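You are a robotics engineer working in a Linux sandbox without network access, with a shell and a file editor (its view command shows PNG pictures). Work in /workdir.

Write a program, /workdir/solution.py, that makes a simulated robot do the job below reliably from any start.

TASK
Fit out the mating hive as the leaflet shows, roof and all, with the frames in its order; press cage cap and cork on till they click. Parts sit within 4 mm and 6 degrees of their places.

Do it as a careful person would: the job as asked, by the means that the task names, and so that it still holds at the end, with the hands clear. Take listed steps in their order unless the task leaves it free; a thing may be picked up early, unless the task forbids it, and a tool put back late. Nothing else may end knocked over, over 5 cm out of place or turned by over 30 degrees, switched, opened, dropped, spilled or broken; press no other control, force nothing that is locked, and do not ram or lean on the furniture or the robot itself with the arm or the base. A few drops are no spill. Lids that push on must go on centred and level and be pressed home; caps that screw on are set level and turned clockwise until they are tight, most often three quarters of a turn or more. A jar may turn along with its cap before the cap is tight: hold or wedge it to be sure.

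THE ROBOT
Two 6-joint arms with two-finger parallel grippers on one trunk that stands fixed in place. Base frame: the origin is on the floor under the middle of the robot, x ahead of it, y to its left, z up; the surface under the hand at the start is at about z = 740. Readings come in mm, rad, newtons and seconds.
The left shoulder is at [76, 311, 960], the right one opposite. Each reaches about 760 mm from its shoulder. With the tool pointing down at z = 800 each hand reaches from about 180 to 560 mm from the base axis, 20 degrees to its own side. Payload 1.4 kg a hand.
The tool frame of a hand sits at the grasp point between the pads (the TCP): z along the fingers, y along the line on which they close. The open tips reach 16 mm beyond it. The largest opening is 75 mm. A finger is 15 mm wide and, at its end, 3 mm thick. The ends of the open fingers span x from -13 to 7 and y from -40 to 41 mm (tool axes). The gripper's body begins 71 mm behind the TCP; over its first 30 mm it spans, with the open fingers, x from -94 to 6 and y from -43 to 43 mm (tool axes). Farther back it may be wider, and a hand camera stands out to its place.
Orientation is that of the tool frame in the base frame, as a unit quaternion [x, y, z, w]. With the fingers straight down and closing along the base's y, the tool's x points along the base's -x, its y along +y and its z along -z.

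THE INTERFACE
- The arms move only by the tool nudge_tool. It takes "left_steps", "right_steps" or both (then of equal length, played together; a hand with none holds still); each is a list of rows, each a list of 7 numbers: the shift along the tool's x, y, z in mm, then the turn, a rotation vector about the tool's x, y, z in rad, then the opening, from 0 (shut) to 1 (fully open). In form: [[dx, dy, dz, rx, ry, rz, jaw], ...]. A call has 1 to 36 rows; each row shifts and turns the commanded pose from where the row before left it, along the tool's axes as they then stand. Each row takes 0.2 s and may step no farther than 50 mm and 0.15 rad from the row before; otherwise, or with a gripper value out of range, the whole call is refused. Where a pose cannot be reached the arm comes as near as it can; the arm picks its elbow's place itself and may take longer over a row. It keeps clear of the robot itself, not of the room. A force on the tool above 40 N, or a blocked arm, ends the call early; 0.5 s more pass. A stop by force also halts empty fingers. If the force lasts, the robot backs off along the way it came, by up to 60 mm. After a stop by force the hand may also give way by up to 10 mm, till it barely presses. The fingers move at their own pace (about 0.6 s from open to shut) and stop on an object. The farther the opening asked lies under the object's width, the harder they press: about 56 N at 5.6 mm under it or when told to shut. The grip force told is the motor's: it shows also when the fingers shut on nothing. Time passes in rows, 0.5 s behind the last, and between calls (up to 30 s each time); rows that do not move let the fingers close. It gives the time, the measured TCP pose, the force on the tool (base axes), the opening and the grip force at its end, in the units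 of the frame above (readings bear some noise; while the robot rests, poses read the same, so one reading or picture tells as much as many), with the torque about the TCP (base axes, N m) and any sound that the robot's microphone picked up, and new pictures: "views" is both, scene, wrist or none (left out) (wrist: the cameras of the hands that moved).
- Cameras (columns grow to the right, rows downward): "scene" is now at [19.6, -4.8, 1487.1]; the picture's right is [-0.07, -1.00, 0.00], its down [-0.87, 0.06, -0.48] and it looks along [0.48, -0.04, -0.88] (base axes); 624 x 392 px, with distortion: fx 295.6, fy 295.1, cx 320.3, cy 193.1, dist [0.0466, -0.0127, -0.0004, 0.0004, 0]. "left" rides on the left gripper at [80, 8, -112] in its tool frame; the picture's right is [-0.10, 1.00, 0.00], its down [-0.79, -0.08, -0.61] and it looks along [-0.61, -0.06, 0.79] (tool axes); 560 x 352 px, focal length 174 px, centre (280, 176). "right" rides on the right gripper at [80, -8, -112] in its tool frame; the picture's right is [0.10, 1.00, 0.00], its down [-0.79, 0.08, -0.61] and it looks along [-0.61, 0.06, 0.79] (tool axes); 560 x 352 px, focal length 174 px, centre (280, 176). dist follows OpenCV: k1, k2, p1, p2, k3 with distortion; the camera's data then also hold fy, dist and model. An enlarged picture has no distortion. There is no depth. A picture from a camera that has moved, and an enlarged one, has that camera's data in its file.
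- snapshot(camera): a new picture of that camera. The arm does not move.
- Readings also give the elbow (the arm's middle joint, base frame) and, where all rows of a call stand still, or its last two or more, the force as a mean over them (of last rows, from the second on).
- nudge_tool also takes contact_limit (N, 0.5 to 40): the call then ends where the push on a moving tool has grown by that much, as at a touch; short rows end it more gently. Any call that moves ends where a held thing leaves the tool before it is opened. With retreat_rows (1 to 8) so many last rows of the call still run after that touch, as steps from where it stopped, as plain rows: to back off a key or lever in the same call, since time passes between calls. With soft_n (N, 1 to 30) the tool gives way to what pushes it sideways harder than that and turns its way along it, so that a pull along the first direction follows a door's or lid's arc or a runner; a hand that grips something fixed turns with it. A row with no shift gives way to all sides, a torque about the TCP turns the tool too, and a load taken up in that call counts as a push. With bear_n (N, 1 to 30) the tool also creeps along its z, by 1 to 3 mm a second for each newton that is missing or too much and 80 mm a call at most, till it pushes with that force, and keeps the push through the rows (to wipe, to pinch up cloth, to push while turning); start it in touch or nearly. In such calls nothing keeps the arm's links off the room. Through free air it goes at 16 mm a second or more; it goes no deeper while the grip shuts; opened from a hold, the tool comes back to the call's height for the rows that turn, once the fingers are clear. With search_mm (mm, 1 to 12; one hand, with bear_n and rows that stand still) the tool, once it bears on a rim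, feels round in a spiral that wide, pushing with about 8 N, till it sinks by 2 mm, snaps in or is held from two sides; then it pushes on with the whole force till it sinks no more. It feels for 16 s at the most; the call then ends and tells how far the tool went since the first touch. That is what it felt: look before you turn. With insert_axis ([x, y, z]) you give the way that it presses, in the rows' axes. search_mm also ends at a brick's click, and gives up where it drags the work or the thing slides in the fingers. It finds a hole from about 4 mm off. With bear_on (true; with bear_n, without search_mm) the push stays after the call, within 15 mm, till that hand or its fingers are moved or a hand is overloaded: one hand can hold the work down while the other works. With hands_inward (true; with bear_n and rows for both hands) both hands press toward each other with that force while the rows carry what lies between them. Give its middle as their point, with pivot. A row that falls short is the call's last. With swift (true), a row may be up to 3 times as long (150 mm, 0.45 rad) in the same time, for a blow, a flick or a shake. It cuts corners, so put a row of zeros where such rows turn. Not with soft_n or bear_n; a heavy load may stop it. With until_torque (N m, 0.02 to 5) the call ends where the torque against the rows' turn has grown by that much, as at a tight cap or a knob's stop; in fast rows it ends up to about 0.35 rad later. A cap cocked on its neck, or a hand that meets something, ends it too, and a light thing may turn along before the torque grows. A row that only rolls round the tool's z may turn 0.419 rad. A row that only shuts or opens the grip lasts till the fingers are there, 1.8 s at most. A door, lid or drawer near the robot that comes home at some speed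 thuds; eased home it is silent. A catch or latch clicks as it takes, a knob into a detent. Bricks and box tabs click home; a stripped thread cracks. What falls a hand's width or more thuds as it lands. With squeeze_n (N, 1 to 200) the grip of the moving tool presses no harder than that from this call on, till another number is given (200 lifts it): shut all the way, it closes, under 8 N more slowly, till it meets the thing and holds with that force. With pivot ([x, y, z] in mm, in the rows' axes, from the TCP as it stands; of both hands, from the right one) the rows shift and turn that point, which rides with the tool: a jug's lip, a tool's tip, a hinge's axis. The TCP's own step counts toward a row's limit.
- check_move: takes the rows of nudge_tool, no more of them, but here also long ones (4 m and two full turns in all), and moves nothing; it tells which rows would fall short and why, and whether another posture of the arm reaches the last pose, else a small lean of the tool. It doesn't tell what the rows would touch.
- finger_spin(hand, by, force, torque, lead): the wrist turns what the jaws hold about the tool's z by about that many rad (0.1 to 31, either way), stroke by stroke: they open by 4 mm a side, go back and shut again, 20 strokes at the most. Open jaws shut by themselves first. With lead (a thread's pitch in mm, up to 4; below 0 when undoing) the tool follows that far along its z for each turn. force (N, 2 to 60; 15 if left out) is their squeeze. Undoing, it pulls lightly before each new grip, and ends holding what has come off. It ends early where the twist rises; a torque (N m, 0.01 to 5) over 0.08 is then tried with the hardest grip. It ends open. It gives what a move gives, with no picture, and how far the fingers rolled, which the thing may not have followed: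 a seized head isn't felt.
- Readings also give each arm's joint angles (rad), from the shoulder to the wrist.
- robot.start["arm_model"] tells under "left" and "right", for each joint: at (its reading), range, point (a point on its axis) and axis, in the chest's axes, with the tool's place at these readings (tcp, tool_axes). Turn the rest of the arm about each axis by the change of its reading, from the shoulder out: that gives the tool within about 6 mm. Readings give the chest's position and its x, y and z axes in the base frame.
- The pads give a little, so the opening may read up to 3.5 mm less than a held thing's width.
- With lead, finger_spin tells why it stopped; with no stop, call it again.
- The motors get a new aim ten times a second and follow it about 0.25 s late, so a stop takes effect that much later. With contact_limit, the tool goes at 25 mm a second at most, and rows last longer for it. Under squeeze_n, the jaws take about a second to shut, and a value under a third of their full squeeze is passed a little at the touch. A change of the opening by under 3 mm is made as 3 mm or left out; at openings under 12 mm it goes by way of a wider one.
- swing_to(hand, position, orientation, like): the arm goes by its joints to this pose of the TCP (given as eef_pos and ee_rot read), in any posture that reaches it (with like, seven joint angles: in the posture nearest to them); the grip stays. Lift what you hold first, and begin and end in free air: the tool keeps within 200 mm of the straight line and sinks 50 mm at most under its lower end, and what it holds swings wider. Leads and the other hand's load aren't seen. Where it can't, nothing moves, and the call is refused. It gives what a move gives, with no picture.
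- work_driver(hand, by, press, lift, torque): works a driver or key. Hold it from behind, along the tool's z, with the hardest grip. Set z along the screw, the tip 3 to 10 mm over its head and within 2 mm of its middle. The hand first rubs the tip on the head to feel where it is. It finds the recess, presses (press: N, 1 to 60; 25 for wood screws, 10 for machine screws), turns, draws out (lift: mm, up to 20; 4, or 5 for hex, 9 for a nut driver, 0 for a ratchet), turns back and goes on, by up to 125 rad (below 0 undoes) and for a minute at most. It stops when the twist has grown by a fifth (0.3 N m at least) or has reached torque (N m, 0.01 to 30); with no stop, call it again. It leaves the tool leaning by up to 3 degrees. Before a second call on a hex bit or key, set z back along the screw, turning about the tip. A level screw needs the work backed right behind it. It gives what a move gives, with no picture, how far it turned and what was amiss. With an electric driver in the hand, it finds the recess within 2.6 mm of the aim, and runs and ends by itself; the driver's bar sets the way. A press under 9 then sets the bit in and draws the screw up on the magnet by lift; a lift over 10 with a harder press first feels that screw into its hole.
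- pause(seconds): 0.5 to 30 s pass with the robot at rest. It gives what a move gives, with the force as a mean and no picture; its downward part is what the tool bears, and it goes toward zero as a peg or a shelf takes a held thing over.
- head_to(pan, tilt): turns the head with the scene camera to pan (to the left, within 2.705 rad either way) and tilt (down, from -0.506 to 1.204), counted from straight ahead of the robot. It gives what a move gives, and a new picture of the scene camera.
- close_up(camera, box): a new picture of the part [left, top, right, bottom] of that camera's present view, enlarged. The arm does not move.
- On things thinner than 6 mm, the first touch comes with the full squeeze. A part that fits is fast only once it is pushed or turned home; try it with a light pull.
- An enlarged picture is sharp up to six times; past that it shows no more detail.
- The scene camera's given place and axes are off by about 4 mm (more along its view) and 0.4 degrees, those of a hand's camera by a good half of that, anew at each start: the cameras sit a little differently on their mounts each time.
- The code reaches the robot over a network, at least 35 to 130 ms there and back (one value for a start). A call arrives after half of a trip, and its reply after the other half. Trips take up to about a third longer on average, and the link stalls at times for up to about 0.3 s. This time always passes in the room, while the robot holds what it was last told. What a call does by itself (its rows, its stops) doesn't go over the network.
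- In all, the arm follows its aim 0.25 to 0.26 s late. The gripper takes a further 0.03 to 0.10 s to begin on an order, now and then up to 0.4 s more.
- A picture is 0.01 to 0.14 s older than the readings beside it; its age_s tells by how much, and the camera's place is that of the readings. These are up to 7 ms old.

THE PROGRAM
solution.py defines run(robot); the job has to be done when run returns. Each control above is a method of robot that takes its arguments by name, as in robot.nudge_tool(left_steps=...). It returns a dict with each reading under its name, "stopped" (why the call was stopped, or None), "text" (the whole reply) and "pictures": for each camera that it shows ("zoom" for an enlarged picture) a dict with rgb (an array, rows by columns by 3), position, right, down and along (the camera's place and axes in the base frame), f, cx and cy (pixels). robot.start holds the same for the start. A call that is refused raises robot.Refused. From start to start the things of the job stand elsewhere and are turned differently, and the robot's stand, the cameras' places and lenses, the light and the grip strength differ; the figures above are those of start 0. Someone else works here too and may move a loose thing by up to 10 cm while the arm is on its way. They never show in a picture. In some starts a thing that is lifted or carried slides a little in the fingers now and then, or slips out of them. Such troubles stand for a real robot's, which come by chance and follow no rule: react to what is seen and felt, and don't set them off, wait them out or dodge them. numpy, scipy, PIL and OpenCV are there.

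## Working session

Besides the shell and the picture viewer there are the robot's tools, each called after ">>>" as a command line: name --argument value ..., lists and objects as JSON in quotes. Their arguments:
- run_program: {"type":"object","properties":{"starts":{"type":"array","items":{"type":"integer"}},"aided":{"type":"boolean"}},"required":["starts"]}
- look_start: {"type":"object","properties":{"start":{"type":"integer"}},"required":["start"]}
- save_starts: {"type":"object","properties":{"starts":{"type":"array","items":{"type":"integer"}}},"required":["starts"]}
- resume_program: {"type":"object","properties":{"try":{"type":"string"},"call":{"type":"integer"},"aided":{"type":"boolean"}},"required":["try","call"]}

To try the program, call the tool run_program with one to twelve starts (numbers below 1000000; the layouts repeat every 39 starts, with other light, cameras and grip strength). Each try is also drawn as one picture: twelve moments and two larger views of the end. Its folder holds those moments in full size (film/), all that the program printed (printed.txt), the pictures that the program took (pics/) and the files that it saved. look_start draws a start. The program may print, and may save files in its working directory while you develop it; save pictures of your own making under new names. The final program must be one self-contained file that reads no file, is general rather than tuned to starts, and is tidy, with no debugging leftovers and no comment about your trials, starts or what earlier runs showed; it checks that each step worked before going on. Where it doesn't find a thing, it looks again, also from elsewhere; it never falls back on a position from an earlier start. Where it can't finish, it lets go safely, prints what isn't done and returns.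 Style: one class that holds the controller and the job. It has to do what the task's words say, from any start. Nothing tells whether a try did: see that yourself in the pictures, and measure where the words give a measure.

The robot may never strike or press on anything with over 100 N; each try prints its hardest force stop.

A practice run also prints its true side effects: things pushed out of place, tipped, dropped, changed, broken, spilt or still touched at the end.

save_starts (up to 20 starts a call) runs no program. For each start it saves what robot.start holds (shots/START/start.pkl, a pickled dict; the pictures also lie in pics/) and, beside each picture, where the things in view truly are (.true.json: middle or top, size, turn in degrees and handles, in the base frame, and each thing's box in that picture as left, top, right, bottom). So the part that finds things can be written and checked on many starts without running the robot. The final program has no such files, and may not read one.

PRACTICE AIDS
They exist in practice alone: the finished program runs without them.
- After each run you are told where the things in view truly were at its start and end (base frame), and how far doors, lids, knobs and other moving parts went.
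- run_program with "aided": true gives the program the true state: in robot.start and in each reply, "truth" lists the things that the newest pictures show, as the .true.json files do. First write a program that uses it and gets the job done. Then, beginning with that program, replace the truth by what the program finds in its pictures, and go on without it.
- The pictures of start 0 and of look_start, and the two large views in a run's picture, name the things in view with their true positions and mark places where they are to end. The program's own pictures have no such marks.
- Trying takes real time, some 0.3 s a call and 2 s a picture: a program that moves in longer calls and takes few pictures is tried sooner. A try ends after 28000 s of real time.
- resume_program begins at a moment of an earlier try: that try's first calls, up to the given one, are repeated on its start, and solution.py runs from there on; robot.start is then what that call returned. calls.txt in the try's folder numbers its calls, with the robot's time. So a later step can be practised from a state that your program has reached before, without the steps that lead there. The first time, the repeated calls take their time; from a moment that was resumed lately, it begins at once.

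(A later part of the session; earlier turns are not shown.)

```bash
cd /workdir; cat src/30_shapes.py src/35_steps.py
```

```text
# ---------------------------------------------------------------- shapes of the things
# A shape is a list of convex pieces. Its origin lies in the middle of its foot.

# Lightness and two hues of a face that looks up, counted from the table's; then how much each varies.
COLOURS = {
    "table": (0, 0, 0, 0.22, 0.035, 0.04), "yellow": (0.45, -0.18, 0.13, 0.33, 0.05, 0.09),
    "wood": (0.45, -0.09, -0.05, 0.22, 0.035, 0.045), "ply": (0.46, -0.14, -0.1, 0.22, 0.035, 0.04),
    "oak": (0.22, -0.03, 0.01, 0.25, 0.04, 0.05), "dark": (-0.45, 0.01, -0.1, 0.3, 0.07, 0.08),
    "comb": (-0.5, 0, 0.15, 0.4, 0.1, 0.12), "green": (0, -0.8, -0.25, 0.4, 0.2, 0.07),
    "white": (0.7, -0.28, -0.29, 0.33, 0.04, 0.05), "red": (-0.1, 0.63, -0.01, 0.22, 0.22, 0.11),
    "cork": (0.43, -0.08, -0.04, 0.17, 0.035, 0.045), "steel": (0.33, -0.21, -0.22, 0.42, 0.09, 0.11),
    "zinc": (0.32, -0.32, -0.33, 0.25, 0.04, 0.05), "paper": (0.7, -0.26, -0.26, 0.3, 0.04, 0.05),
    "lemon": (0.5, -0.16, 0.35, 0.16, 0.05, 0.12), "orange": (0.17, 0.42, 0.29, 0.16, 0.13, 0.13),
    "brown": (-0.38, 0.03, -0.05, 0.22, 0.05, 0.06), "black": (-1.0, -0.05, -0.1, 0.55, 0.15, 0.15)}
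SIDE_SHADE = np.array([-0.45, 0.07, 0.09])
PAINT = {name: number for number, name in enumerate(COLOURS)}


def piece(corners, colour):
    corners = np.array(corners, float)
    equations = ConvexHull(corners).equations
    planes = equations[np.unique(equations.round(4) + 0.0, axis=0, return_index=True)[1]]
    touches = np.abs(corners @ planes[:, :3].T + planes[:, 3]) < 0.01
    edges = [(corners[i], corners[j], *planes[touches[i] & touches[j], :3][:2])
             for i in range(len(corners)) for j in range(i) if (touches[i] & touches[j]).sum() > 1]
    low, high = corners.min(0), corners.max(0)
    return Record(corners=corners, planes=planes, edges=np.array(edges), paint=PAINT[colour],
                  middle=(low + high) / 2, half=(high - low) / 2, round=len(corners) > 16)


def block(xs, ys, zs, colour):
    return [piece(list(product(*[(-v, v) if np.isscalar(v) else v for v in (xs, ys)], zs)), colour)]


def pair(xs, ys, zs, colour, axis):
    """A block and its mirror image across an axis."""
    first = block(xs, ys, zs, colour)
    return first + [piece(first[0].corners * (1 - 2 * axis), colour)]


def drum(rings, colour):
    angles = np.arange(20) * 18 * DEG
    return [piece([(r * np.cos(a), r * np.sin(a), z) for z, r in rings for a in angles], colour)]


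def sheet(xs, ys, zs, hole_xs, hole_ys, colour):
    """A board with a square hole."""
    return (block((xs[0], hole_xs[0]), ys, zs, colour) + block((hole_xs[1], xs[1]), ys, zs, colour)
            + block(hole_xs, (ys[0], hole_ys[0]), zs, colour) + block(hole_xs, (hole_ys[1], ys[1]), zs, colour))


def comb_frame(label):
    return (block(9.5, 73, (84, 94), "wood") + block(9.5, 53, (0, 8), "wood") + block(7, 53, (8, 84), "comb")
            + pair(9.5, (53, 59), (0, 84), "wood", Y) + block(9, 34.5, (94, 94.1), label))


def shape(pieces):
    corners = np.concatenate([p.corners for p in pieces])
    low, high = corners.min(0), corners.max(0)
    return Record(pieces=pieces, edges=np.concatenate([p.edges for p in pieces]),
                  hull=corners[ConvexHull(corners).vertices], middle=(low + high) / 2, half=(high - low) / 2,
                  middles=np.array([p.middle for p in pieces]), halves=np.array([p.half for p in pieces]),
                  round=np.array([p.round for p in pieces]))


TEETH = [(x - 5.5, x + 5.5) for x in -97.7 + 35.1 * np.arange(5)] + [(101, 104.6)]
CAGE_SLOT, CORK_HOLE, PLY = (-27.5, -38.4), (75.0, 38.6), 6.0

SHAPES = {name: shape(pieces) for name, pieces in {
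    "box": (block(119, 80, (16, 28), "yellow") + block(46, 80, (0, 6), "oak")
            + pair((46, 119), 80, (0, 16), "yellow", X) + pair((104.6, 119), 80, (28, 135), "yellow", X)
            + pair(104.6, (74.5, 80), (121, 135), "yellow", Y) + block(104.6, (65.5, 80), (28, 121), "yellow")
            + block(104.6, (-80, -65.5), (39, 121), "yellow") + pair((30, 104.6), (-80, -65.5), (28, 39), "yellow", X)
            + pair((34, 48), (-89, -86.5), (19, 62.5), "oak", X) + pair((41.4, 48), (-86.5, -80), (19, 62.5), "oak", X)
            + [tooth for xs in TEETH for tooth in pair(xs, (65.8, 74.5), (121, 129), "steel", Y)]),
    "guard": (block(40, (-4, 0), (0, 56), "steel") + block(6, (-26, -4), (38, 56), "steel")
              + [piece([(x + 4.2 * np.cos(a), y, 8 + 4.2 * np.sin(a)) for a in np.arange(0.5, 8) * np.pi / 4
                        for y in (-4.1, 0.1)], "black") for x in range(-24, 25, 12)]),
    "landing board": block(45, 39.5, (0, 9), "wood") + block(7, (-37, -23), (9, 26), "wood"),
    "foundation frame": comb_frame("lemon"),
    "brood frame": comb_frame("brown"),
    "honey frame": comb_frame("orange"),
    "feeder": (pair((19.5, 23), 58, (0, 94), "green", X) + pair(19.5, (54.5, 58), (0, 94), "green", Y)
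               + pair(23, (58, 73), (84, 94), "green", Y) + block(19.5, 54.5, (0, 3), "green")),
    "float": block(17, 52, (0, 7.5), "oak") + drum([(7.5, 5.7), (84, 5.7)], "wood"),
    "crown board": (pair(119, (72.5, 80), (PLY, 30), "wood", Y) + pair((111.5, 119), 72.5, (PLY, 30), "wood", X)
                    + block(111.5, 5.5, (PLY, 28), "wood")
                    + sheet((-119, 119), (-80, 0), (0, PLY), CAGE_SLOT[0] + np.array([-6.5, 6.5]),
                            CAGE_SLOT[1] + np.array([-17.8, 17.8]), "ply")
                    + sheet((-119, 119), (0, 80), (0, PLY), CORK_HOLE[0] + np.array([-12.5, 12.5]),
                            CORK_HOLE[1] + np.array([-12.5, 12.5]), "ply")),
    "cage": block(6, 17, (0, 56), "white") + block(9, 20, (56, 65), "white") + drum([(65, 5.7), (73, 5.7)], "white"),
    "cap": drum([(0, 9.5), (12, 9.5)], "red"),
    "cork": drum([(0, 12), (8, 12)], "cork") + drum([(8, 17.9), (22, 17.9), (24, 16.6)], "cork"),
    "roof": (block(129, 90, (0, 42), "yellow") + block(129.5, 90.5, (42, 45), "zinc")
             + block(59, 8.5, (45, 66), "wood")),
    "rack": (block(125, 74, (0, 6), "dark") + pair(125, (63, 74), (84, 94), "dark", Y)
             + pair((115, 125), (63, 74), (6, 84), "dark", X) + pair((115, 125), (-74, -63), (6, 84), "dark", X)),
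    "parts block": (block(50, 45, (0, 24), "dark") + block(41, (19, 25), (24, 24.1), "black")
                    + block(18.5, (-26.5, -13), (24, 24.1), "black")),
    "leaflet": [piece([(x, *corner) for x in (-210, 210) for corner in ((0, 0), (0, 297), (239, 121))], "paper")],
    "apron": block(60, (-200, -80), (0, 100), "table"),
    "hand": (block((-95, 15), 48, (-110, -50), "dark") + block((-40, 10), 30, (-50, 16), "dark")
             + block((0, 105), 28, (-140, -95), "dark") + block((-90, 0), 45, (-280, -110), "dark")),
    "heap": block(90, 90, (-300, 0), "dark"),
    "robot": (block((-200, 196), 416, (872, 888), "dark") + pair((-20, 140), (220, 380), (888, 1000), "dark", Y)
              + block((-80, 70), 70, (888, 1600), "dark")),
}.items()}
FRAMES = ("foundation frame", "honey frame", "brood frame")
SHAPES |= {kind + " top": shape([part for part in SHAPES[kind].pieces if part.middle[2] > 84]) for kind in FRAMES}

SYMMETRY = {"box": 1, "guard": 1, "landing board": 1, "crown board": 1, "leaflet": 1, "parts block": 1, "cap": 24, "cork": 24}


def likenesses(kind):
    """The turns about its own upright axis that leave a thing as it was."""
    count = SYMMETRY.get(kind, 2)
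    return spin(Z, np.arange(count) * 2 * np.pi / count)


def nearest(kind, at, other):
    """Of the poses in which a thing looks the same, the one that is turned most like another pose."""
    alike = at @ likenesses(kind)
    return alike[np.linalg.norm(turn_of(alike @ inverse(other)), axis=1).argmin()]


def full_turn(kind, at):
    """The least turn about the upright that leaves a thing in a pose as it was."""
    return 2 * np.pi / (len(likenesses(kind)) if abs(at[2, 2]) > 0.99 else 1)


def resting(kind, up):
    """A thing on the table with one of its own directions pointing up."""
    at = pose(turn=unit(np.cross(up, Z) + 1e-6 * X) * np.arccos(np.clip(up[2], -1, 1)))
    at[:3, 3] = -carry(at, SHAPES[kind].middle) * [1, 1, 0]
    at[2, 3] = TABLE - carry(at, SHAPES[kind].hull)[:, 2].min()
    return at


def unlike(kind, ups, angle):
    """A thing on the table in those of some attitudes that differ from each other by an angle or more."""
    kept = []
    for up in ups:
        if all((carry(likenesses(kind), up) @ other).max() < np.cos(angle) for other in kept):
            kept.append(up)
    return [resting(kind, up) for up in kept]


@cache
def rests_of(kind):
    """The ways in which a thing lies firmly on the table; it usually stands, and is set down, in the first."""
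    form, lean = SHAPES[kind], {"guard": 60, "leaflet": -26.8}.get(kind, 0) * DEG
    masses = form.halves.prod(1)
    rocking = carry(spin(Z, np.arange(8) * 45 * DEG) @ spin(X, 13 * DEG), Z)

    def height(ups):
        return ((masses @ form.middles / masses.sum() - form.hull) @ ups.T).max(0)

    ups = sorted(-ConvexHull(form.hull).equations[:, :3], key=height)
    firm = [up for up in ups if height(rocking @ resting(kind, up)[:3, :3]).min() > height(up)]
    return unlike(kind, [carry(spin(X, -lean), Z), *firm], 15 * DEG)


def leanings(kind):
    """Attitudes all round, for a thing that lies propped on others."""
    return unlike(kind, unit(np.random.default_rng(0).normal(size=(600, 3))), 22 * DEG)


def lies_firmly(thing):
    ups = carry(likenesses(thing.kind), thing.at[2, :3])
    return max((ups @ rest[2, :3]).max() for rest in rests_of(thing.kind)) > np.cos(1.5 * DEG)


def body(kind, at, name=None):
    return Record(kind=kind, name=name or kind, shape=SHAPES[kind], at=at, base=None)


def among(thing, others):
    return any(thing is other for other in others)


def is_small(thing):
    return np.linalg.norm(thing.shape.half) < 75


def middle_of(thing):
    return carry(thing.at, thing.shape.middle)


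def corners_of(thing):
    return carry(thing.at, thing.shape.hull)


# ---------------------------------------------------------------- the leaflet's steps

def step(name, base, place, way, gates, push=4, kind=None, sag=0, lag=5.5, play=4.5, guide=None):
    """A part and its seat on a base.

    way lists offsets from the seat, from where the part is let go outward. At a gate, given by its number
    on the way, a point of the part is about to enter something: the base, or first a guide. An offset may also
    hold a turn (degrees) about that point. push (N) brings the part home. A part that stays behind its aim by
    more than lag has caught on something. It may seem to sit beside its seat by play, which is small for
    the parts that nothing holds in place.
    """
    rows, point = np.array([np.r_[row, np.zeros(6 - len(row))] for row in way]), gates[min(gates)]
    mouth = rows[min(gates), :3]
    return Record(name=name, kind=kind or name, base=base, seat=pose(place, sag * DEG * X), gates=gates, push=push,
                  way=pose(place + rows[:, :3] + point, rows[:, 3:] * DEG) @ pose(-point), lag=lag, play=play,
                  guide=guide, outward=np.sign(mouth) * (np.abs(mouth) == np.abs(mouth).max()), depth=np.abs(mouth).max())


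def upward(*heights):
    return np.outer(heights, Z)


def frame_step(name, x, **options):
    return step(name, "box", (x, 0, 37), upward(0, 18, 103, 116), {1: 84 * Z, 2: 0 * Z}, **options)


CLICKING_PUSH = 31
STEPS = [
    # Their slots are tight, so these two go in by one corner, which finds the slot's walls before they are squared.
    step("landing board", "box", (0, -80.5, 6.4),
         [(0, 0, 0), (0.5, -30, 0.7), (2.5, -37, 1.5, 0, 0, 4), (-2.5, -37.5, 5.5, -12, 0, 4), (-2.5, -37.5, -3, -12, 0, 4),
          (-2.5, -48, -3, -12, 0, 4), (-2.5, -58, 0, -6, 0, 2), (0, -60, 24)], {5: 39.5 * Y + 9 * Z}, 5, sag=1.2, play=2.6),
    # The fingers that pick the guard up leave it leaning in the mouth of its guides; its handle takes it home.
    step("guard", "box", (0, -81, 26),
         [(0, 1.7, 27, 14, 0, 0), (0.5, 1.7, 30.5, 14, 0, 0), (3, 1.7, 35, 14, 9, 0), (-3.5, 1.7, 35.5, 14, 9, 0),
          (-3.5, 1.7, 48, 14, 9, 0), (-5, -10, 55, 14, 6, 0), (-5, -28, 63, 14, 3, 0)], {4: 0 * Z}, 10, lag=7.5),
    frame_step("foundation frame", -80.2),
    frame_step("brood frame", -45.8),
    frame_step("second brood frame", -9.3, kind="brood frame"),
    frame_step("honey frame", 25.1),
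    frame_step("feeder", 75, play=3),
    step("float", "feeder", (0, 0, 3.5), upward(9, 98, 112), {1: 0 * Z}, 0),
    step("crown board", "box", (0, 0, 135), upward(0, 6, 25), {1: 0 * Z}, 0, play=2.4),
    step("cage", "crown board", (*CAGE_SLOT, PLY - 56), upward(8, 63, 96), {1: 0 * Z}),
    step("cork", "crown board", (*CORK_HOLE, PLY - 8), upward(0, 15, 48), {1: 0 * Z}, CLICKING_PUSH, lag=6.3),
    step("cap", "cage", (0, 0, 65), upward(0, 15, 40), {1: 0 * Z}, CLICKING_PUSH, lag=6.3),
    step("roof", "box", (0, 0, 127), upward(0, 15, 45, 60), {1: 0 * Z, 2: 0 * Z}, guide="crown board")]
SEATS = {part.name: part.seat for part in STEPS}
RECHECKS = {"float": STEPS[2:7], "cap": STEPS[8:9], "roof": STEPS[:2]}  # what is looked over again after a step


def off_seat(kind, at, seat):
    """How a part lies off its seat, in the seat's axes: the shift of its middle, and its turn."""
    turns, middle = turn_of(inverse(seat @ likenesses(kind)) @ at), SHAPES[kind].middle
    best = np.linalg.norm(turns, axis=1).argmin()
    return carry(inverse(seat) @ at, middle) - middle, turns[best] * [1, 1, len(turns) < 3]
```

```bash
cd /workdir; cat src/40_fit.py src/60_plan.py
```

```text
# ---------------------------------------------------------------- fitting shapes to pictures

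TONES = np.array([[0.33, 0.45, 0.22], [1.0, -1.0, 0.0], [0.25, 0.35, -0.6]])  # from the logs of red, green, blue
WELL_BORNE = 0.42
SWELLING = 0.3
TABLE_TONE = np.array([4.55, 0.32, 0.34])
PAINT_TONES, PAINT_SPREADS = np.split(np.array(list(COLOURS.values())), 2, axis=1)


def tones(colours):
    return np.log(colours.clip(0) + 8) @ TONES.T


def tone_of(paint, normal):
    return PAINT_TONES[paint] + (1 - normal[..., 2:].clip(0)) * SIDE_SHADE


def camera_pose(picture):
    return frame_of(picture["position"], np.array(picture["down"]), np.array(picture["along"]))


def view_of(picture, at, blind=()):
    """A picture from a camera pose; blind lists the balls that hide parts of it."""
    blind = np.reshape(blind, (-1, 4))
    return Record(at=at, f=picture["f"], centre=np.array([picture["cx"], picture["cy"]]) - 0.5,
                  size=np.array(picture["rgb"].shape[1::-1]), table=TABLE_TONE,
                  blind=blind[np.linalg.norm(blind[:, :3] - at[:3, 3], axis=1) > 65],
                  image=cv2.GaussianBlur(picture["rgb"].astype(np.float32), (0, 0), 0.7))


def balance(view, usual):
    """The table's tone in a view: the commonest one near the usual one."""
    spots = np.array(list(product(np.arange(260, 860, 12), np.arange(-560, 560, 12), [TABLE])))
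    seen = tones(sample(view.image, project(view, spots[in_sight(view, spots)])[0]))
    tone = usual
    for _ in range(8):
        weights = np.exp(-0.5 * (((seen - tone) / [0.25, 0.035, 0.035]) ** 2).sum(1))
        tone = (weights @ seen + 40 * usual) / (weights.sum() + 40)
    return tone


def project(view, points):
    """Pixels and depths of points."""
    local = carry(inverse(view.at), points)
    return view.centre + view.f * local[..., :2] / local[..., 2:].clip(1), local[..., 2]


def rays_of(view, pixels):
    return unit(np.c_[(pixels - view.centre) / view.f, np.ones(len(pixels))]) @ view.at[:3, :3].T


def sample(image, pixels):
    flat = pixels.reshape(-1, 2).astype(np.float32)
    rows = np.pad(flat, ((0, 1024 - len(flat) % 1024), (0, 0))).reshape(-1, 1024, 2)
    values = cv2.remap(image, rows, None, cv2.INTER_LINEAR, borderMode=cv2.BORDER_REPLICATE)
    return values.reshape(-1, *image.shape[2:])[:len(flat)].reshape(pixels.shape[:-1] + image.shape[2:])


def cast(eye, rays, bodies):
    """What unit rays from an eye meet first: distance, number of the body (-1 for none), paint and normal."""
    count = len(rays)
    far, who, paint, normal = np.full(count, 1e5), np.full(count, -1), np.zeros(count, int), np.tile(Z, (count, 1))
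    for number, thing in enumerate(bodies):
        origin, local = carry(inverse(thing.at), eye), rays @ thing.at[:3, :3]
        offsets = thing.shape.middles - origin
        beyond = (offsets ** 2).sum(1) - (thing.shape.halves ** 2).sum(1)
        close = (offsets @ local.T > np.sqrt(beyond.clip(0))[:, None]) | (beyond < 0)[:, None]
        for index in np.flatnonzero(close.any(1)):
            part, which = thing.shape.pieces[index], np.flatnonzero(close[index])
            slope = local[which] @ part.planes[:, :3].T + 1e-12
            cuts = -(part.planes[:, :3] @ origin + part.planes[:, 3]) / slope
            entries = np.where(slope < 0, cuts, -1e9)
            entry = entries.max(1)
            hit = (entry > 1) & (entry < np.minimum(np.where(slope < 0, 1e9, cuts).min(1), far[which]))
            which = which[hit]
            far[which], who[which], paint[which] = entry[hit], number, part.paint
            normal[which] = part.planes[entries[hit].argmax(1), :3] @ thing.at[:3, :3].T
    return far, who, paint, normal


def in_sight(view, points, border=4):
    """Whether points lie in the picture and behind none of its blind balls."""
    pixels, depth = project(view, points)
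    offsets, middles = points - view.at[:3, 3], view.blind[:, :3] - view.at[:3, 3]
    along = unit(offsets) @ middles.T
    hidden = (((middles ** 2).sum(1) - along ** 2 < view.blind[:, 3] ** 2) & (along > 0)
              & (along < np.linalg.norm(offsets, axis=-1, keepdims=True) + view.blind[:, 3]))
    return (depth > 25) & ((pixels > border) & (pixels < view.size - border)).all(-1) & ~hidden.any(-1)


def in_the_dark(points, bodies):
    """Whether points lie deep in the feeder, where nothing can be made out."""
    return np.any([(np.abs(carry(inverse(thing.at), points) - 30 * Z) < (20, 55, 32)).all(-1)
                   for thing in bodies if thing.kind == "feeder"], axis=0)


def outline(view, bodies, wanted, points_each=220):
    """Points on those edges of the wanted bodies that should show, with what lies to both sides of each."""
    eye, points, tangents, owners = view.at[:3, 3], [], [], []
    for number, thing in enumerate(bodies):
        if not among(thing, wanted):
            continue
        edges = thing.shape.edges
        facing = np.einsum("ek,efk->ef", carry(inverse(thing.at), eye) - edges[:, 0], edges[:, 2:]) > 0
        sharp = (edges[:, 2] * edges[:, 3]).sum(1) < 0.7
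        ends = carry(thing.at, edges[(facing.sum(1) == 1) | (facing.all(1) & sharp), :2])
        lengths = np.linalg.norm(np.diff(project(view, ends)[0], axis=1)[:, 0], axis=1).clip(0, 900)
        step = np.clip(lengths.sum() / points_each / 2, 2.5, 14)
        marks, bounds = np.arange(step / 2, lengths.sum(), step), np.cumsum(lengths)
        edge = np.searchsorted(bounds, marks)
        tangent = ends[edge, 1] - ends[edge, 0]
        points.append(ends[edge, 1] - tangent * ((bounds[edge] - marks) / lengths[edge])[:, None])
        tangents.append(tangent)
        owners.append(np.full(len(edge), number))
    keep = in_sight(view, np.concatenate(points)) & ~in_the_dark(np.concatenate(points), bodies)
    points, tangents, owners = (np.concatenate(rows)[keep] for rows in (points, tangents, owners))
    across = unit(np.cross(points - eye, tangents))
    rays = unit(np.r_[points - 0.06 * across, points + 0.06 * across] - eye)
    far, who, paint, normal = (v.reshape(2, len(points), *v.shape[1:]) for v in cast(eye, rays, bodies))
    keep = ((np.abs(far.min(0) - np.linalg.norm(points - eye, axis=1)) < 1) & (who == owners).any(0)
            & (((normal[0] * normal[1]).sum(1) < 0.85) | (paint[0] != paint[1]) | (np.abs(far[0] - far[1]) > 2)))
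    points, across = points[keep], across[keep]
    pixels, depth = project(view, points)
    flat = across @ view.at[:3, :2]
    push = across * (view.f / depth / np.linalg.norm(flat, axis=1))[:, None]
    return Record(points=points, tangents=unit(tangents[keep]), owner=owners[keep], pixels=pixels, across=unit(flat),
                  scale=view.f / depth, slopes=np.c_[push, np.cross(points, push)], paint=paint[:, keep],
                  normal=normal[:, keep], outward=np.diff(1.0 * (who != owners), axis=0)[0, keep])


def edge_weight(marks, before, after, strength):
    """How much a step in tone looks like the edge that the outline expects there."""
    wanted, spreads = tone_of(marks.paint, marks.normal)[:, :, None], PAINT_SPREADS[marks.paint][:, :, None]
    step, seen = wanted[1] - wanted[0], (after - before) * [1, 3, 3]
    misfit = np.log1p((((np.array([before, after]) - wanted) / (spreads + 0.15 * np.abs(step))) ** 2).mean(-1)).sum(0)
    step = step * [1, 3, 3]
    alike = (seen * step).sum(-1) / (np.linalg.norm(seen, axis=-1) + 0.03) / (np.linalg.norm(step, axis=-1) + 0.15)
    return 1 / (1 + np.exp(4.1 - 8 * strength / (strength + 0.1) + 0.8 * misfit - 1.3 * alike))


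def crossings(view, marks, reach):
    """For each outline point the likeliest edges across it within reach: offsets (px) and weights."""
    offsets = np.arange(-reach - 4, reach + 5)
    line = marks.pixels[:, None] + offsets[:, None] * marks.across[:, None]
    aside = marks.across[:, None, ::-1] * [-1.5, 1.5]
    colour = sum(sample(view.image, line + k * aside) for k in (-1, 0, 1)) / 3
    rise = (colour[:, 2:] - colour[:, :-2]) / (cv2.blur(colour, (5, 1))[:, 1:-1] + 8)
    strength = np.linalg.norm(rise @ TONES.T * [1, 1.5, 1.5], axis=2)
    left, middle, right = strength[:, 2:-4], strength[:, 3:-3], strength[:, 4:-2]
    tone = tones(colour) - view.table
    weight = edge_weight(marks, tone[:, 2:-6], tone[:, 6:-2], middle) * ((middle >= left) & (middle > right))
    best = np.argsort(-weight, axis=1)[:, :3 + reach // 10]
    places = offsets[4:-4] + (0.5 * (left - right) / np.minimum(left - 2 * middle + right, -1e-6)).clip(-1, 1)
    return np.take_along_axis(places, best, 1), np.take_along_axis(weight, best, 1)


def agree(slopes, places, weights, blur, worth, start, guesses):
    """Refines guesses for the unknowns till the outline lies on edges; gives the best and its covariance."""
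    def pull(values, width):
        return weights * np.exp(-0.5 * ((places - (values @ slopes.T)[..., None]) / width[:, None]) ** 2)

    def merit(values, width):
        return np.log(0.1 + pull(values, width).sum(-1)) @ worth - 0.5 * ((start + values) ** 2).sum(-1)

    spread = np.sqrt(np.mean(((guesses - guesses[0]) @ slopes.T) ** 2))
    wide = np.clip(spread / 4, 2, 7)
    values = guesses[np.argsort(-merit(guesses, np.hypot(blur, wide)))[:12]]
    values[-1] = guesses[0]
    for extra in wide * np.array([1, 0.85, 0.7, 0.55, 0.4, 0.3, 0.2, 0.1, 0, 0, 0]):
        width = np.hypot(blur, extra)
        pulls = pull(values, width)
        share = worth / width ** 2 / (0.1 + pulls.sum(-1))
        stiffness = (slopes.T * (share * pulls.sum(-1))[:, None]) @ slopes + np.eye(len(start))
        values = np.linalg.solve(stiffness, (share * (pulls * places).sum(-1) @ slopes - start)[..., None])[..., 0]
    best = merit(values, blur).argmax()
    return values[best], np.linalg.inv(stiffness[best]), pull(values[best], 1.5 * blur).max(-1)


def fit(views, bodies, wanted, play, stages=(0, 1, 2)):
    """Moves bodies and cameras till the wanted bodies' outlines lie on the edges in the views.

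    play lists what may move together, and by which twists (one standard deviation each); later stages search
    more narrowly. Each body may also look a little fatter or thinner than its shape. Gives the amounts of the
    twists, their covariance, and for each wanted body's name how well it is borne out (0 to 1) and by how many points.
    """
    numbers = [number for number, thing in enumerate(bodies) if among(thing, wanted)]
    count = sum(twists.shape[1] for _, twists in play) + len(numbers)
    movers, column = {}, 0
    for members, twists in play:
        for member in members:
            moves = movers.setdefault(id(member), (member, member.at, np.zeros((6, count))))[2]
            moves[:, column:column + twists.shape[1]] = twists
        column += twists.shape[1]

    def moves_of(member):
        return movers[id(member)][2] if id(member) in movers else np.zeros((6, count))

    body_moves = np.array([moves_of(thing) for thing in bodies])
    amounts, covariance, dice = np.zeros(count), np.eye(count), np.random.default_rng(0)
    owners = support = np.zeros(0)
    for stage in stages if wanted else ():
        rows = []
        for view in views:
            marks = outline(view, bodies, wanted, 220 if stage else 110)
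            if len(marks.points):
                slopes = np.einsum("nt,ntk->nk", marks.slopes, body_moves[marks.owner] - moves_of(view))
                slopes[:, column:] = (SWELLING * marks.outward * marks.scale)[:, None] * np.equal.outer(marks.owner, numbers)
                spread = np.percentile(np.linalg.norm(slopes, axis=1), 90)
                rows.append((view, marks, slopes, np.clip(2.2 * spread / 4 ** stage, 6, 70)))
        if not rows:
            break
        reach = int(max(row[3] for row in rows))
        places, weights = (np.concatenate(column) for column in zip(*[crossings(v, m, reach) for v, m, _, _ in rows]))
        slopes, owners = np.concatenate([row[2] for row in rows]), np.concatenate([row[1].owner for row in rows])
        places -= slopes[:, column:] @ amounts[column:, None]
        blur = np.hypot(0.7, 0.4 * np.concatenate([row[1].scale for row in rows]))
        guesses = dice.normal(size=((700, 60, 12)[stage], count)) / 4 ** stage
        guesses[0] = 0
        step, covariance, support = agree(slopes.astype(np.float32), places.astype(np.float32), weights, blur,
                                          np.full(len(blur), 0.25), amounts, guesses.astype(np.float32))
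        amounts = amounts + step
        for member, start, moves in movers.values():
            member.at = motion(moves @ amounts) @ start
    borne = {bodies[n].name: (support[owners == n].sum() / max((owners == n).sum(), 1), int((owners == n).sum())) for n in numbers}
    return Record(amounts=amounts, covariance=covariance, borne=borne)


def support(result, *things):
    """How well a fit bears some things out, or all of them."""
    shares, counts = np.reshape([result.borne[thing.name] for thing in things] or list(result.borne.values()), (-1, 2)).T
    return shares @ counts / (counts.sum() + 8)


def around(at, reach):
    return at[:3, 3] + reach * np.r_[np.eye(3), -np.eye(3)]


def box_around(view, points, least, most):
    """The part of a view to enlarge, within limits, so that it shows some points."""
    pixels = project(view, points)[0].clip(0, view.size)
    half = view.size / 2 * np.clip((1.15 * np.ptp(pixels, axis=0) / view.size).max(), 1 / most, 1 / least)
    middle = ((pixels.min(0) + pixels.max(0)) / 2).clip(half, view.size - half)
    return np.r_[middle - half, middle + half].round().astype(int).tolist()


def stitch(pictures):
    """One picture from enlarged parts of the same view."""
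    f = np.mean([p["f"] for p in pictures])
    low = np.min([-f / p["f"] * np.array([p["cx"], p["cy"]]) for p in pictures], axis=0)
    high = np.max([f / p["f"] * (np.array(p["rgb"].shape[1::-1]) - [p["cx"], p["cy"]]) for p in pictures], axis=0)
    size = tuple(int(v) for v in high - low)
    total, weights = np.zeros((*size[::-1], 3), np.float32), np.full((*size[::-1], 1), 1e-9, np.float32)
    for p in pictures:
        k = f / p["f"]
        warp = np.array([[k, 0, k * (0.5 - p["cx"]) - low[0] - 0.5], [0, k, k * (0.5 - p["cy"]) - low[1] - 0.5]])
        weight = cv2.warpAffine(np.ones(p["rgb"].shape[:2], np.float32), warp, size, borderValue=1e-6)[..., None]
        total += weight * cv2.warpAffine(p["rgb"], warp, size, flags=cv2.INTER_CUBIC, borderMode=cv2.BORDER_REPLICATE)
        weights += weight
    return {**pictures[0], "rgb": total / weights, "f": f, "cx": -low[0], "cy": -low[1]}


# ---------------------------------------------------------------- clearances

ROBOT = body("robot", pose())


def gaps(balls, bodies, far=40.0):
    """Distance from each ball to the nearest body, up to a limit."""
    flat = np.array(balls.reshape(-1, 4).T, np.float32, order="C")
    points, radii, least = flat[:3], flat[3], np.full(flat.shape[1], far, np.float32)
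    for thing in bodies:
        form, corners = thing.shape, np.float32(corners_of(thing))[..., None]
< truncated lines 273-317 >
....5), ((0, 67, 89), Z, 10, 5), ((0, 54, 50), X, 19, 6)]
PINCHES = {
    "box": ([((x, 0, 120), X, 14.4, 0) for x in (-111.8, 111.8)]
            + [((x, y, 110), Y, 14.5, 1) for x in (-80, -10, 75) for y in (-72.7, 72.7)]),
    "rack": [((x, 68.5, 89), Y, 11, abs(x) / 60) for x in (-117, -80, -40, 0, 40, 80, 117)],
    "guard": ([((0, -17, 47), X, 12, 0), ((0, -21, 52), X, 12, 0.5)]
              + [((side * x, -2, z), Y, 4, 0.5) for x, z in ((22, 46), (31, 38), (32, 48)) for side in (1, -1)]),
    "landing board": [((0, -30, 19), X, 14, 0), ((0, -30, 19), Y, 14, 0.3)],
    "foundation frame": FRAME_PINCHES, "brood frame": FRAME_PINCHES, "honey frame": FRAME_PINCHES,
    "feeder": [((0, 0, 84), X, 46, 0), ((21.25, 0, 82), X, 3.5, 0.5), ((21.25, -20, 82), X, 3.5, 1.5),
               ((21.25, 20, 82), X, 3.5, 1.5), ((0, 66, 89), Z, 10, 4)],
    "float": all_round((0, 0, 78), 11.4, 0) + all_round((0, 0, 40), 11.4, 1),
    "crown board": [((x, 0, 18), Y, 11, abs(x) / 20) for x in (-25, 0, 25)],
    "cage": ([((0, 0, 62), X, 18, 0), ((0, 13, 62), X, 18, 1), ((0, 0, 62), Y, 40, 0.5), ((0, 10, 40), X, 12, 1),
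              ((0, 0, 30), Y, 34, 1)] + all_round((0, 0, 69), 11.4, 1)),
    "cap": [((0, 0, 8), X, 19, 0), ((0, 0, 6), Z, 12, 1)],
    "cork": [((0, 0, 18), X, 35.6, 0), ((0, 0, 12), Z, 24, 1)],
    "roof": [((0, 0, 57), Y, 17, 0), ((14, 0, 57), Y, 17, 2)]}
PAD = np.array([(x, 0, z, 0) for x in np.arange(-5, 6, 2) for z in np.arange(-5, 16, 2)], float)
SPARE_OPENINGS = np.array([9, 15, 26])
BACKING = pose(np.outer([0, 14, 32, 55], -Z))
HANDS = list(SIDE)
CAMERA_SIGHT = np.array([-0.58, 0, 0.81])
DETOUR = 6  # the cost of setting a thing down on its way


@cache
def grasps_of(kind):
    """Tool poses in a thing's own axes that pinch it well; those that its symmetry makes alike share a row."""
    options = []
    for middle, axis, width, cost in PINCHES[kind]:
        for angle, flip, shallow in product(np.arange(30) * 12 * DEG, (1, -1), (1, 6, 10, 13)):
            along = carry(spin(axis, angle), X if axis[2] else Z)
            options.append((frame_of(middle - shallow * along, flip * axis, along), width, cost))
    tools, widths, costs = (np.array(column) for column in zip(*options))
    itself = [body(kind, pose())]
    own = gaps(carry_balls(tools[:, None] @ BACKING, hand_balls("left", widths[:, None] + 8)), itself, 4.0).min((1, 2))
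    pads = PAD + np.multiply.outer(widths[:, None] / 2 - 1.2, [0, 1, 0, 0])
    area = 4 * (gaps(carry_balls(tools, pads), itself, 1.0) < 0).sum(1)
    keep = (own > 2) & (area >= 36)
    tools = likenesses(kind) @ tools[keep, None]
    return Record(tools=tools.reshape(-1, 4, 4), alike=tools.shape[1], widths=np.repeat(widths[keep], tools.shape[1]),
                  costs=np.repeat(costs[keep] + (4 - own[keep]) / 2 + 130 / area[keep], tools.shape[1]))


def shun(options, tool):
    """Makes the grasps or strokes dearer that resemble one which has failed."""
    offsets = inverse(tool) @ options.tools
    near = np.exp(-(turn_of(offsets) ** 2).sum(1) / 0.3 ** 2 - (offsets[:, :3, 3] ** 2).sum(1) / 15 ** 2)
    options.costs = options.costs + 3 * np.repeat(near.reshape(-1, options.alike).max(1), options.alike)


def strain(room):
    """The cost of coming close to a joint's limit."""
    return np.where(room > 0.05, 2 * ((0.3 - room).clip(0) / 0.2) ** 2 + ((0.12 - room).clip(0) / 0.03) ** 2, np.inf)


def crowding(margin):
    """The cost of coming close to another thing."""
    return np.where(margin > 1, ((8 - margin).clip(0) / 4) ** 2, np.inf)


def awkwardness(tools):
    """The cost of fingers that lean, and of a camera that looks at them from low down."""
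    return 1 + tools[..., 2, 2] + 7 * (0.6 + tools[..., 2, :3] @ CAMERA_SIGHT).clip(0)


def rough_costs(grasps, ways):
    """For each way (poses of a thing, from its rest outward), hand and grasp: a cost that heeds only reach and table."""
    costs, heights = np.full((len(ways), 2, len(grasps.tools)), np.inf), {}
    for row, way in zip(costs, ways):
        level = way[0, 2].round(3).tobytes()
        if level not in heights:
            heights[level] = over_table(carry_balls(way[0] @ grasps.tools, hand_balls("left", grasps.widths + 9)))
        above = np.flatnonzero(heights[level] > 0.5)
        for side, hand in enumerate(HANDS):
            some = above[solve(hand, way[0] @ grasps.tools[above])[1] > 0.05]
            tools = np.array([way[0] @ grasps.tools[some] @ BACKING[-1], *(way[[0, -1], None] @ grasps.tools[some])])
            row[side, some] = strain(solve(hand, tools)[1].min(0)) + grasps.costs[some] + awkwardness(tools[1])
    return costs


def exact_costs(tools, widths, way, hand, obstacles):
    """What nearness to other things adds to the cost of some grasps, and the best opening for each."""
    empty, laden = way[0] @ tools[:, None] @ BACKING, way @ tools[:, None]
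    q, room = solve(hand, np.concatenate([empty, laden], 1))
    links = arm_balls(hand, q)[..., 4:, :]

    def hands(poses, spare):
        return carry_balls(poses, hand_balls(hand, widths[:, None] + spare))

    def clearance(balls):
        return gaps(balls, obstacles, 13.0).min((1, 2))

    margins = np.array([np.minimum(clearance(hands(empty, spare)), spare / 2) for spare in SPARE_OPENINGS])
    margin = np.minimum(margins.max(0), np.minimum(clearance(hands(laden, 0)), clearance(links) - 4))
    balls = np.concatenate([hands(np.concatenate([empty, laden], 1), 9), links], 2)
    own = off_robot(balls).min(1)
    allowed = (own > 3) & (room.min(1) > 0.05) & (over_table(balls[:, :, 2 * len(FINGER):]).min(1) > 6)
    spare = SPARE_OPENINGS[(margins + 0.02 * SPARE_OPENINGS[:, None]).argmax(0)]
    return np.where(allowed, crowding(margin) + ((40 - own).clip(0) / 10) ** 2, np.inf), widths + spare


def refine(costs, openings, merits, grasps, way, obstacles):
    """Makes the most promising rough costs (by hand and grasp) of a way exact; those then have an opening."""
    for side, hand in enumerate(HANDS):
        if not openings[side].any():
            some = np.flatnonzero(np.isfinite(costs[side]))
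            balls = carry_balls(way[0] @ grasps.tools[some], hand_balls(hand, grasps.widths[some] + 9))
            costs[side, some[(gaps(balls, obstacles, 2.0).min(1) < 1) | (off_robot(balls) < 3)]] = np.inf
    merits = np.where(openings > 0, np.inf, costs + merits)
    sides, best = np.unravel_index(np.argsort(merits, axis=None)[:min(30, np.isfinite(merits).sum())], merits.shape)
    for side in set(sides):
        some = best[sides == side]
        extra, openings[side, some] = exact_costs(grasps.tools[some], grasps.widths[some], way, HANDS[side], obstacles)
        costs[side, some] += extra


def best_hold(grasps, way, obstacles, priors=0.0):
    """The hand and grasp that suit a way best, given what each costs beforehand; None if none will do."""
    costs = rough_costs(grasps, [way])[0] + priors
    openings = np.zeros_like(costs)
    while np.isfinite(costs).any():
        side, index = np.unravel_index(costs.argmin(), costs.shape)
        if openings[side, index]:
            return Record(hand=HANDS[side], tool=grasps.tools[index], width=grasps.widths[index], leave=way, join=way,
                          openings=[openings[side, index]] * 2, cost=costs[side, index])
        refine(costs, openings, 0, grasps, way, obstacles)
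    return None


def choose_moves(grasps, start, goals, stops, obstacles, ground):
    """The best chain of moves that takes a thing from a way to one of the goals, if need be by some stops.

    Each move tells the hand, the grasp, the ways that it leaves and joins, and the opening at both.
    """
    def first_costs(some):
        risks = ((off_table(np.array([way[:1, :3, 3] for way in some]), ground) + 130).clip(0) / 50) ** 2
        return rough_costs(grasps, some).reshape(len(some), -1, grasps.alike) + risks[:, None, None]

    ways, count = [start, *goals], len(grasps.tools)
    ends, costs = np.arange(1, len(ways)), first_costs(ways)
    openings, moves, least = np.zeros_like(costs), None, np.inf

    def best_chain(length):
        layers = [np.array([0])] + [np.arange(ends[-1] + 1, len(ways))] * (length - 1) + [ends]
        least, reached, holding = costs.min(2), [np.zeros(1)], []
        for here, there in zip(layers, layers[1:]):
            holding.append((reached[-1][:, None] + least[here]).min(0))
            reached.append((holding[-1] + least[there]).min(1))
        row, chain = ends[reached[-1].argmin()], []
        for layer, held, before in zip(layers[-2::-1], holding[::-1], reached[-2::-1]):
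            hold = (held + least[row]).argmin()
            chain.insert(0, (layer[(before + least[layer, hold]).argmin()], row, hold))
            row = chain[0][0]
        return reached[-1].min(), chain

    def move(source, target, hold):
        options = [hold * grasps.alike + costs[row, hold].argmin() for row in (source, target)]
        first, second = (grasps.tools[option % count] for option in options)
        return Record(hand=HANDS[options[0] // count], tool=first, width=grasps.widths[options[0] % count],
                      leave=ways[source], join=ways[target] @ second @ inverse(first),
                      openings=[openings[row].ravel()[option] for row, option in zip((source, target), options)],
                      cost=costs[[source, target], hold].min(1).sum())

    for length in (1, 2, 3) if goals else ():
        if moves and least < costs[0].min() + costs[ends].min() + (DETOUR + 2.5) * (length - 1):
            break
        if length == 2:
            more = stops() if np.isfinite(costs[0]).any() and np.isfinite(costs[1:]).any() else []
            if not more:
                break
            ways, costs = ways + more, np.r_[costs, first_costs(more)]
            openings = np.r_[openings, np.zeros_like(costs[-len(more):])]
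        for _ in range(120):
            total, chain = best_chain(length)
            if total + DETOUR * (length - 1) >= least:
                break
            unsure = [(row, other) for *rows, hold in chain for row, other in (rows, rows[::-1])
                      if not openings[row, hold, costs[row, hold].argmin()]]
            if not unsure:
                moves, least = [move(*link) for link in chain], total + DETOUR * (length - 1)
            for row, other in unsure:
                merits = np.repeat(costs[other].min(1), grasps.alike).reshape(2, count)
                refine(costs[row].reshape(2, count), openings[row].reshape(2, count), merits, grasps, ways[row], obstacles)
    return moves


def lifting_way(kind, at, obstacles):
    """Poses straight up from a thing's rest till it is clear of what stands around it."""
    heights = np.arange(30, 160, 14)
    clear = gaps(carry_balls(pose(np.outer(heights, Z)) @ at, filling(kind)), obstacles).min(1) > 5
    return pose(np.outer(np.linspace(0, heights[clear.argmax()], 4), Z)) @ at


def free_stops(kind, rest, obstacles, kept_clear, ground):
    """Ways to set a thing down in one of its rests where the table is free."""
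    spots = np.array(list(product(np.arange(230, 700, 20), np.arange(-660, 661, 20), [0])))
    turned = spin(Z, np.arange(0, full_turn(kind, rest), 30 * DEG)) @ rest
    balls = carry_balls(pose(spots)[:, None] @ turned, filling(kind))
    room = np.minimum(gaps(balls, obstacles, 60.0).min(-1), gaps(balls, kept_clear, 60.0).min(-1) + 12)
    reach = np.min([np.abs(np.linalg.norm((spots - shoulder(hand))[:, :2], axis=1) - 400) for hand in HANDS], axis=0)
    merit = np.where((off_table(balls, ground) < -20) & (room > 15), room - (reach[:, None] - 80).clip(0) / 4, -np.inf)
    stops = []
    while np.isfinite(merit).any() and len(stops) < 200:
        best = merit.max(1).argmax()
        stops += [pose(np.outer([0, 12, 30], Z) + spots[best]) @ at for at in turned[np.isfinite(merit[best])]]
        merit[np.linalg.norm(spots - spots[best], axis=1) < 70] = -np.inf
    return stops


# ---------------------------------------------------------------- paths through free air

def span(hand, first, second):
    """A measure (mm) of the way between two postures."""
    levers = np.array([480, 480, 400, 330, 300, 260])
    return np.linalg.norm((first - second) * levers, axis=-1)


def find_path(hand, start, end, clearance, dice):
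    """Postures from start to end whose straight joins keep clear; clearance gives the margin of postures."""
    def clear(firsts, seconds):
        counts = (span(hand, firsts, seconds) / 18).astype(int) + 2
        join = np.repeat(np.arange(len(counts)), counts)
        shares = np.concatenate([np.linspace(0, 1, count) for count in counts])[:, None]
        postures = firsts[join] + shares * (seconds - firsts)[join]
        needed = np.minimum(*(margin + wanted / 140 * span(hand, postures, q) - 1.5 for margin, q in zip(at_ends, (start, end))))
        return np.bincount(join, clearance(postures) < needed.clip(max=wanted)) == 0

    def grow(tree):
        """Adds branches, mostly upward ones, to a list of paths."""
        stems = [tree[k] for k in dice.integers(len(tree), size=100)]
        tips = np.array([stem[-1] for stem in stems])
        tools, wander = forward(hand, tips), dice.uniform(0, 1, (100, 1)) ** 2
        turned = pose(turn=0.45 * wander * dice.normal(size=(100, 3))) @ tools
        turned[:, :3, 3] = tools[:, :3, 3] + 80 * wander * dice.normal(size=(100, 3)) + np.outer(dice.uniform(0, 180, 100), Z)
        postures, room = solve(hand, turned)
        postures[room < 0.06] = tips[room < 0.06] + 0.15 * dice.normal(size=((room < 0.06).sum(), 6))
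        good = (solve(hand, forward(hand, postures))[1] > 0.06) & clear(tips, postures)
        tree += [np.r_[stems[k], postures[[k]]] for k in np.flatnonzero(good)]

    def length(path):
        return span(hand, path[:-1], path[1:]).sum() + 40 * len(path)

    def shortened(path):
        skip = np.flatnonzero(clear(np.tile(path[0], (len(path) - 1, 1)), path[1:])).max(initial=0) + 1
        return np.r_[path[:1], shortened(path[skip:])] if skip < len(path) - 1 else path[[0, -1]]

    at_ends, outs, ins = clearance(np.array([start, end])), [start[None]], [end[None]]
    for wanted in (28, 28, 28, 28, 14, 14, 14, 7, 7, 7, 7, 3, 3, 3):
        firsts, seconds = (np.array([path[-1] for path in tree]) for tree in (outs, ins))
        joins = span(hand, firsts[:, None], seconds)
        totals = np.add.outer(*([length(path) for path in tree] for tree in (outs, ins))) + joins
        some = np.r_[np.argsort(totals, axis=None)[:30], np.argsort(joins, axis=None)[:20], dice.permutation(joins.size)[:25]]
        for batch in np.array_split(sorted(set(some), key=totals.item), len(some) // 15 + 1):
            first, second = np.unravel_index(batch, totals.shape)
            for k in np.flatnonzero(clear(firsts[first], seconds[second]))[:1]:
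                return shortened(np.r_[outs[first[k]], ins[second[k]][::-1]])
        grow(outs)
        grow(ins)
    return None
```

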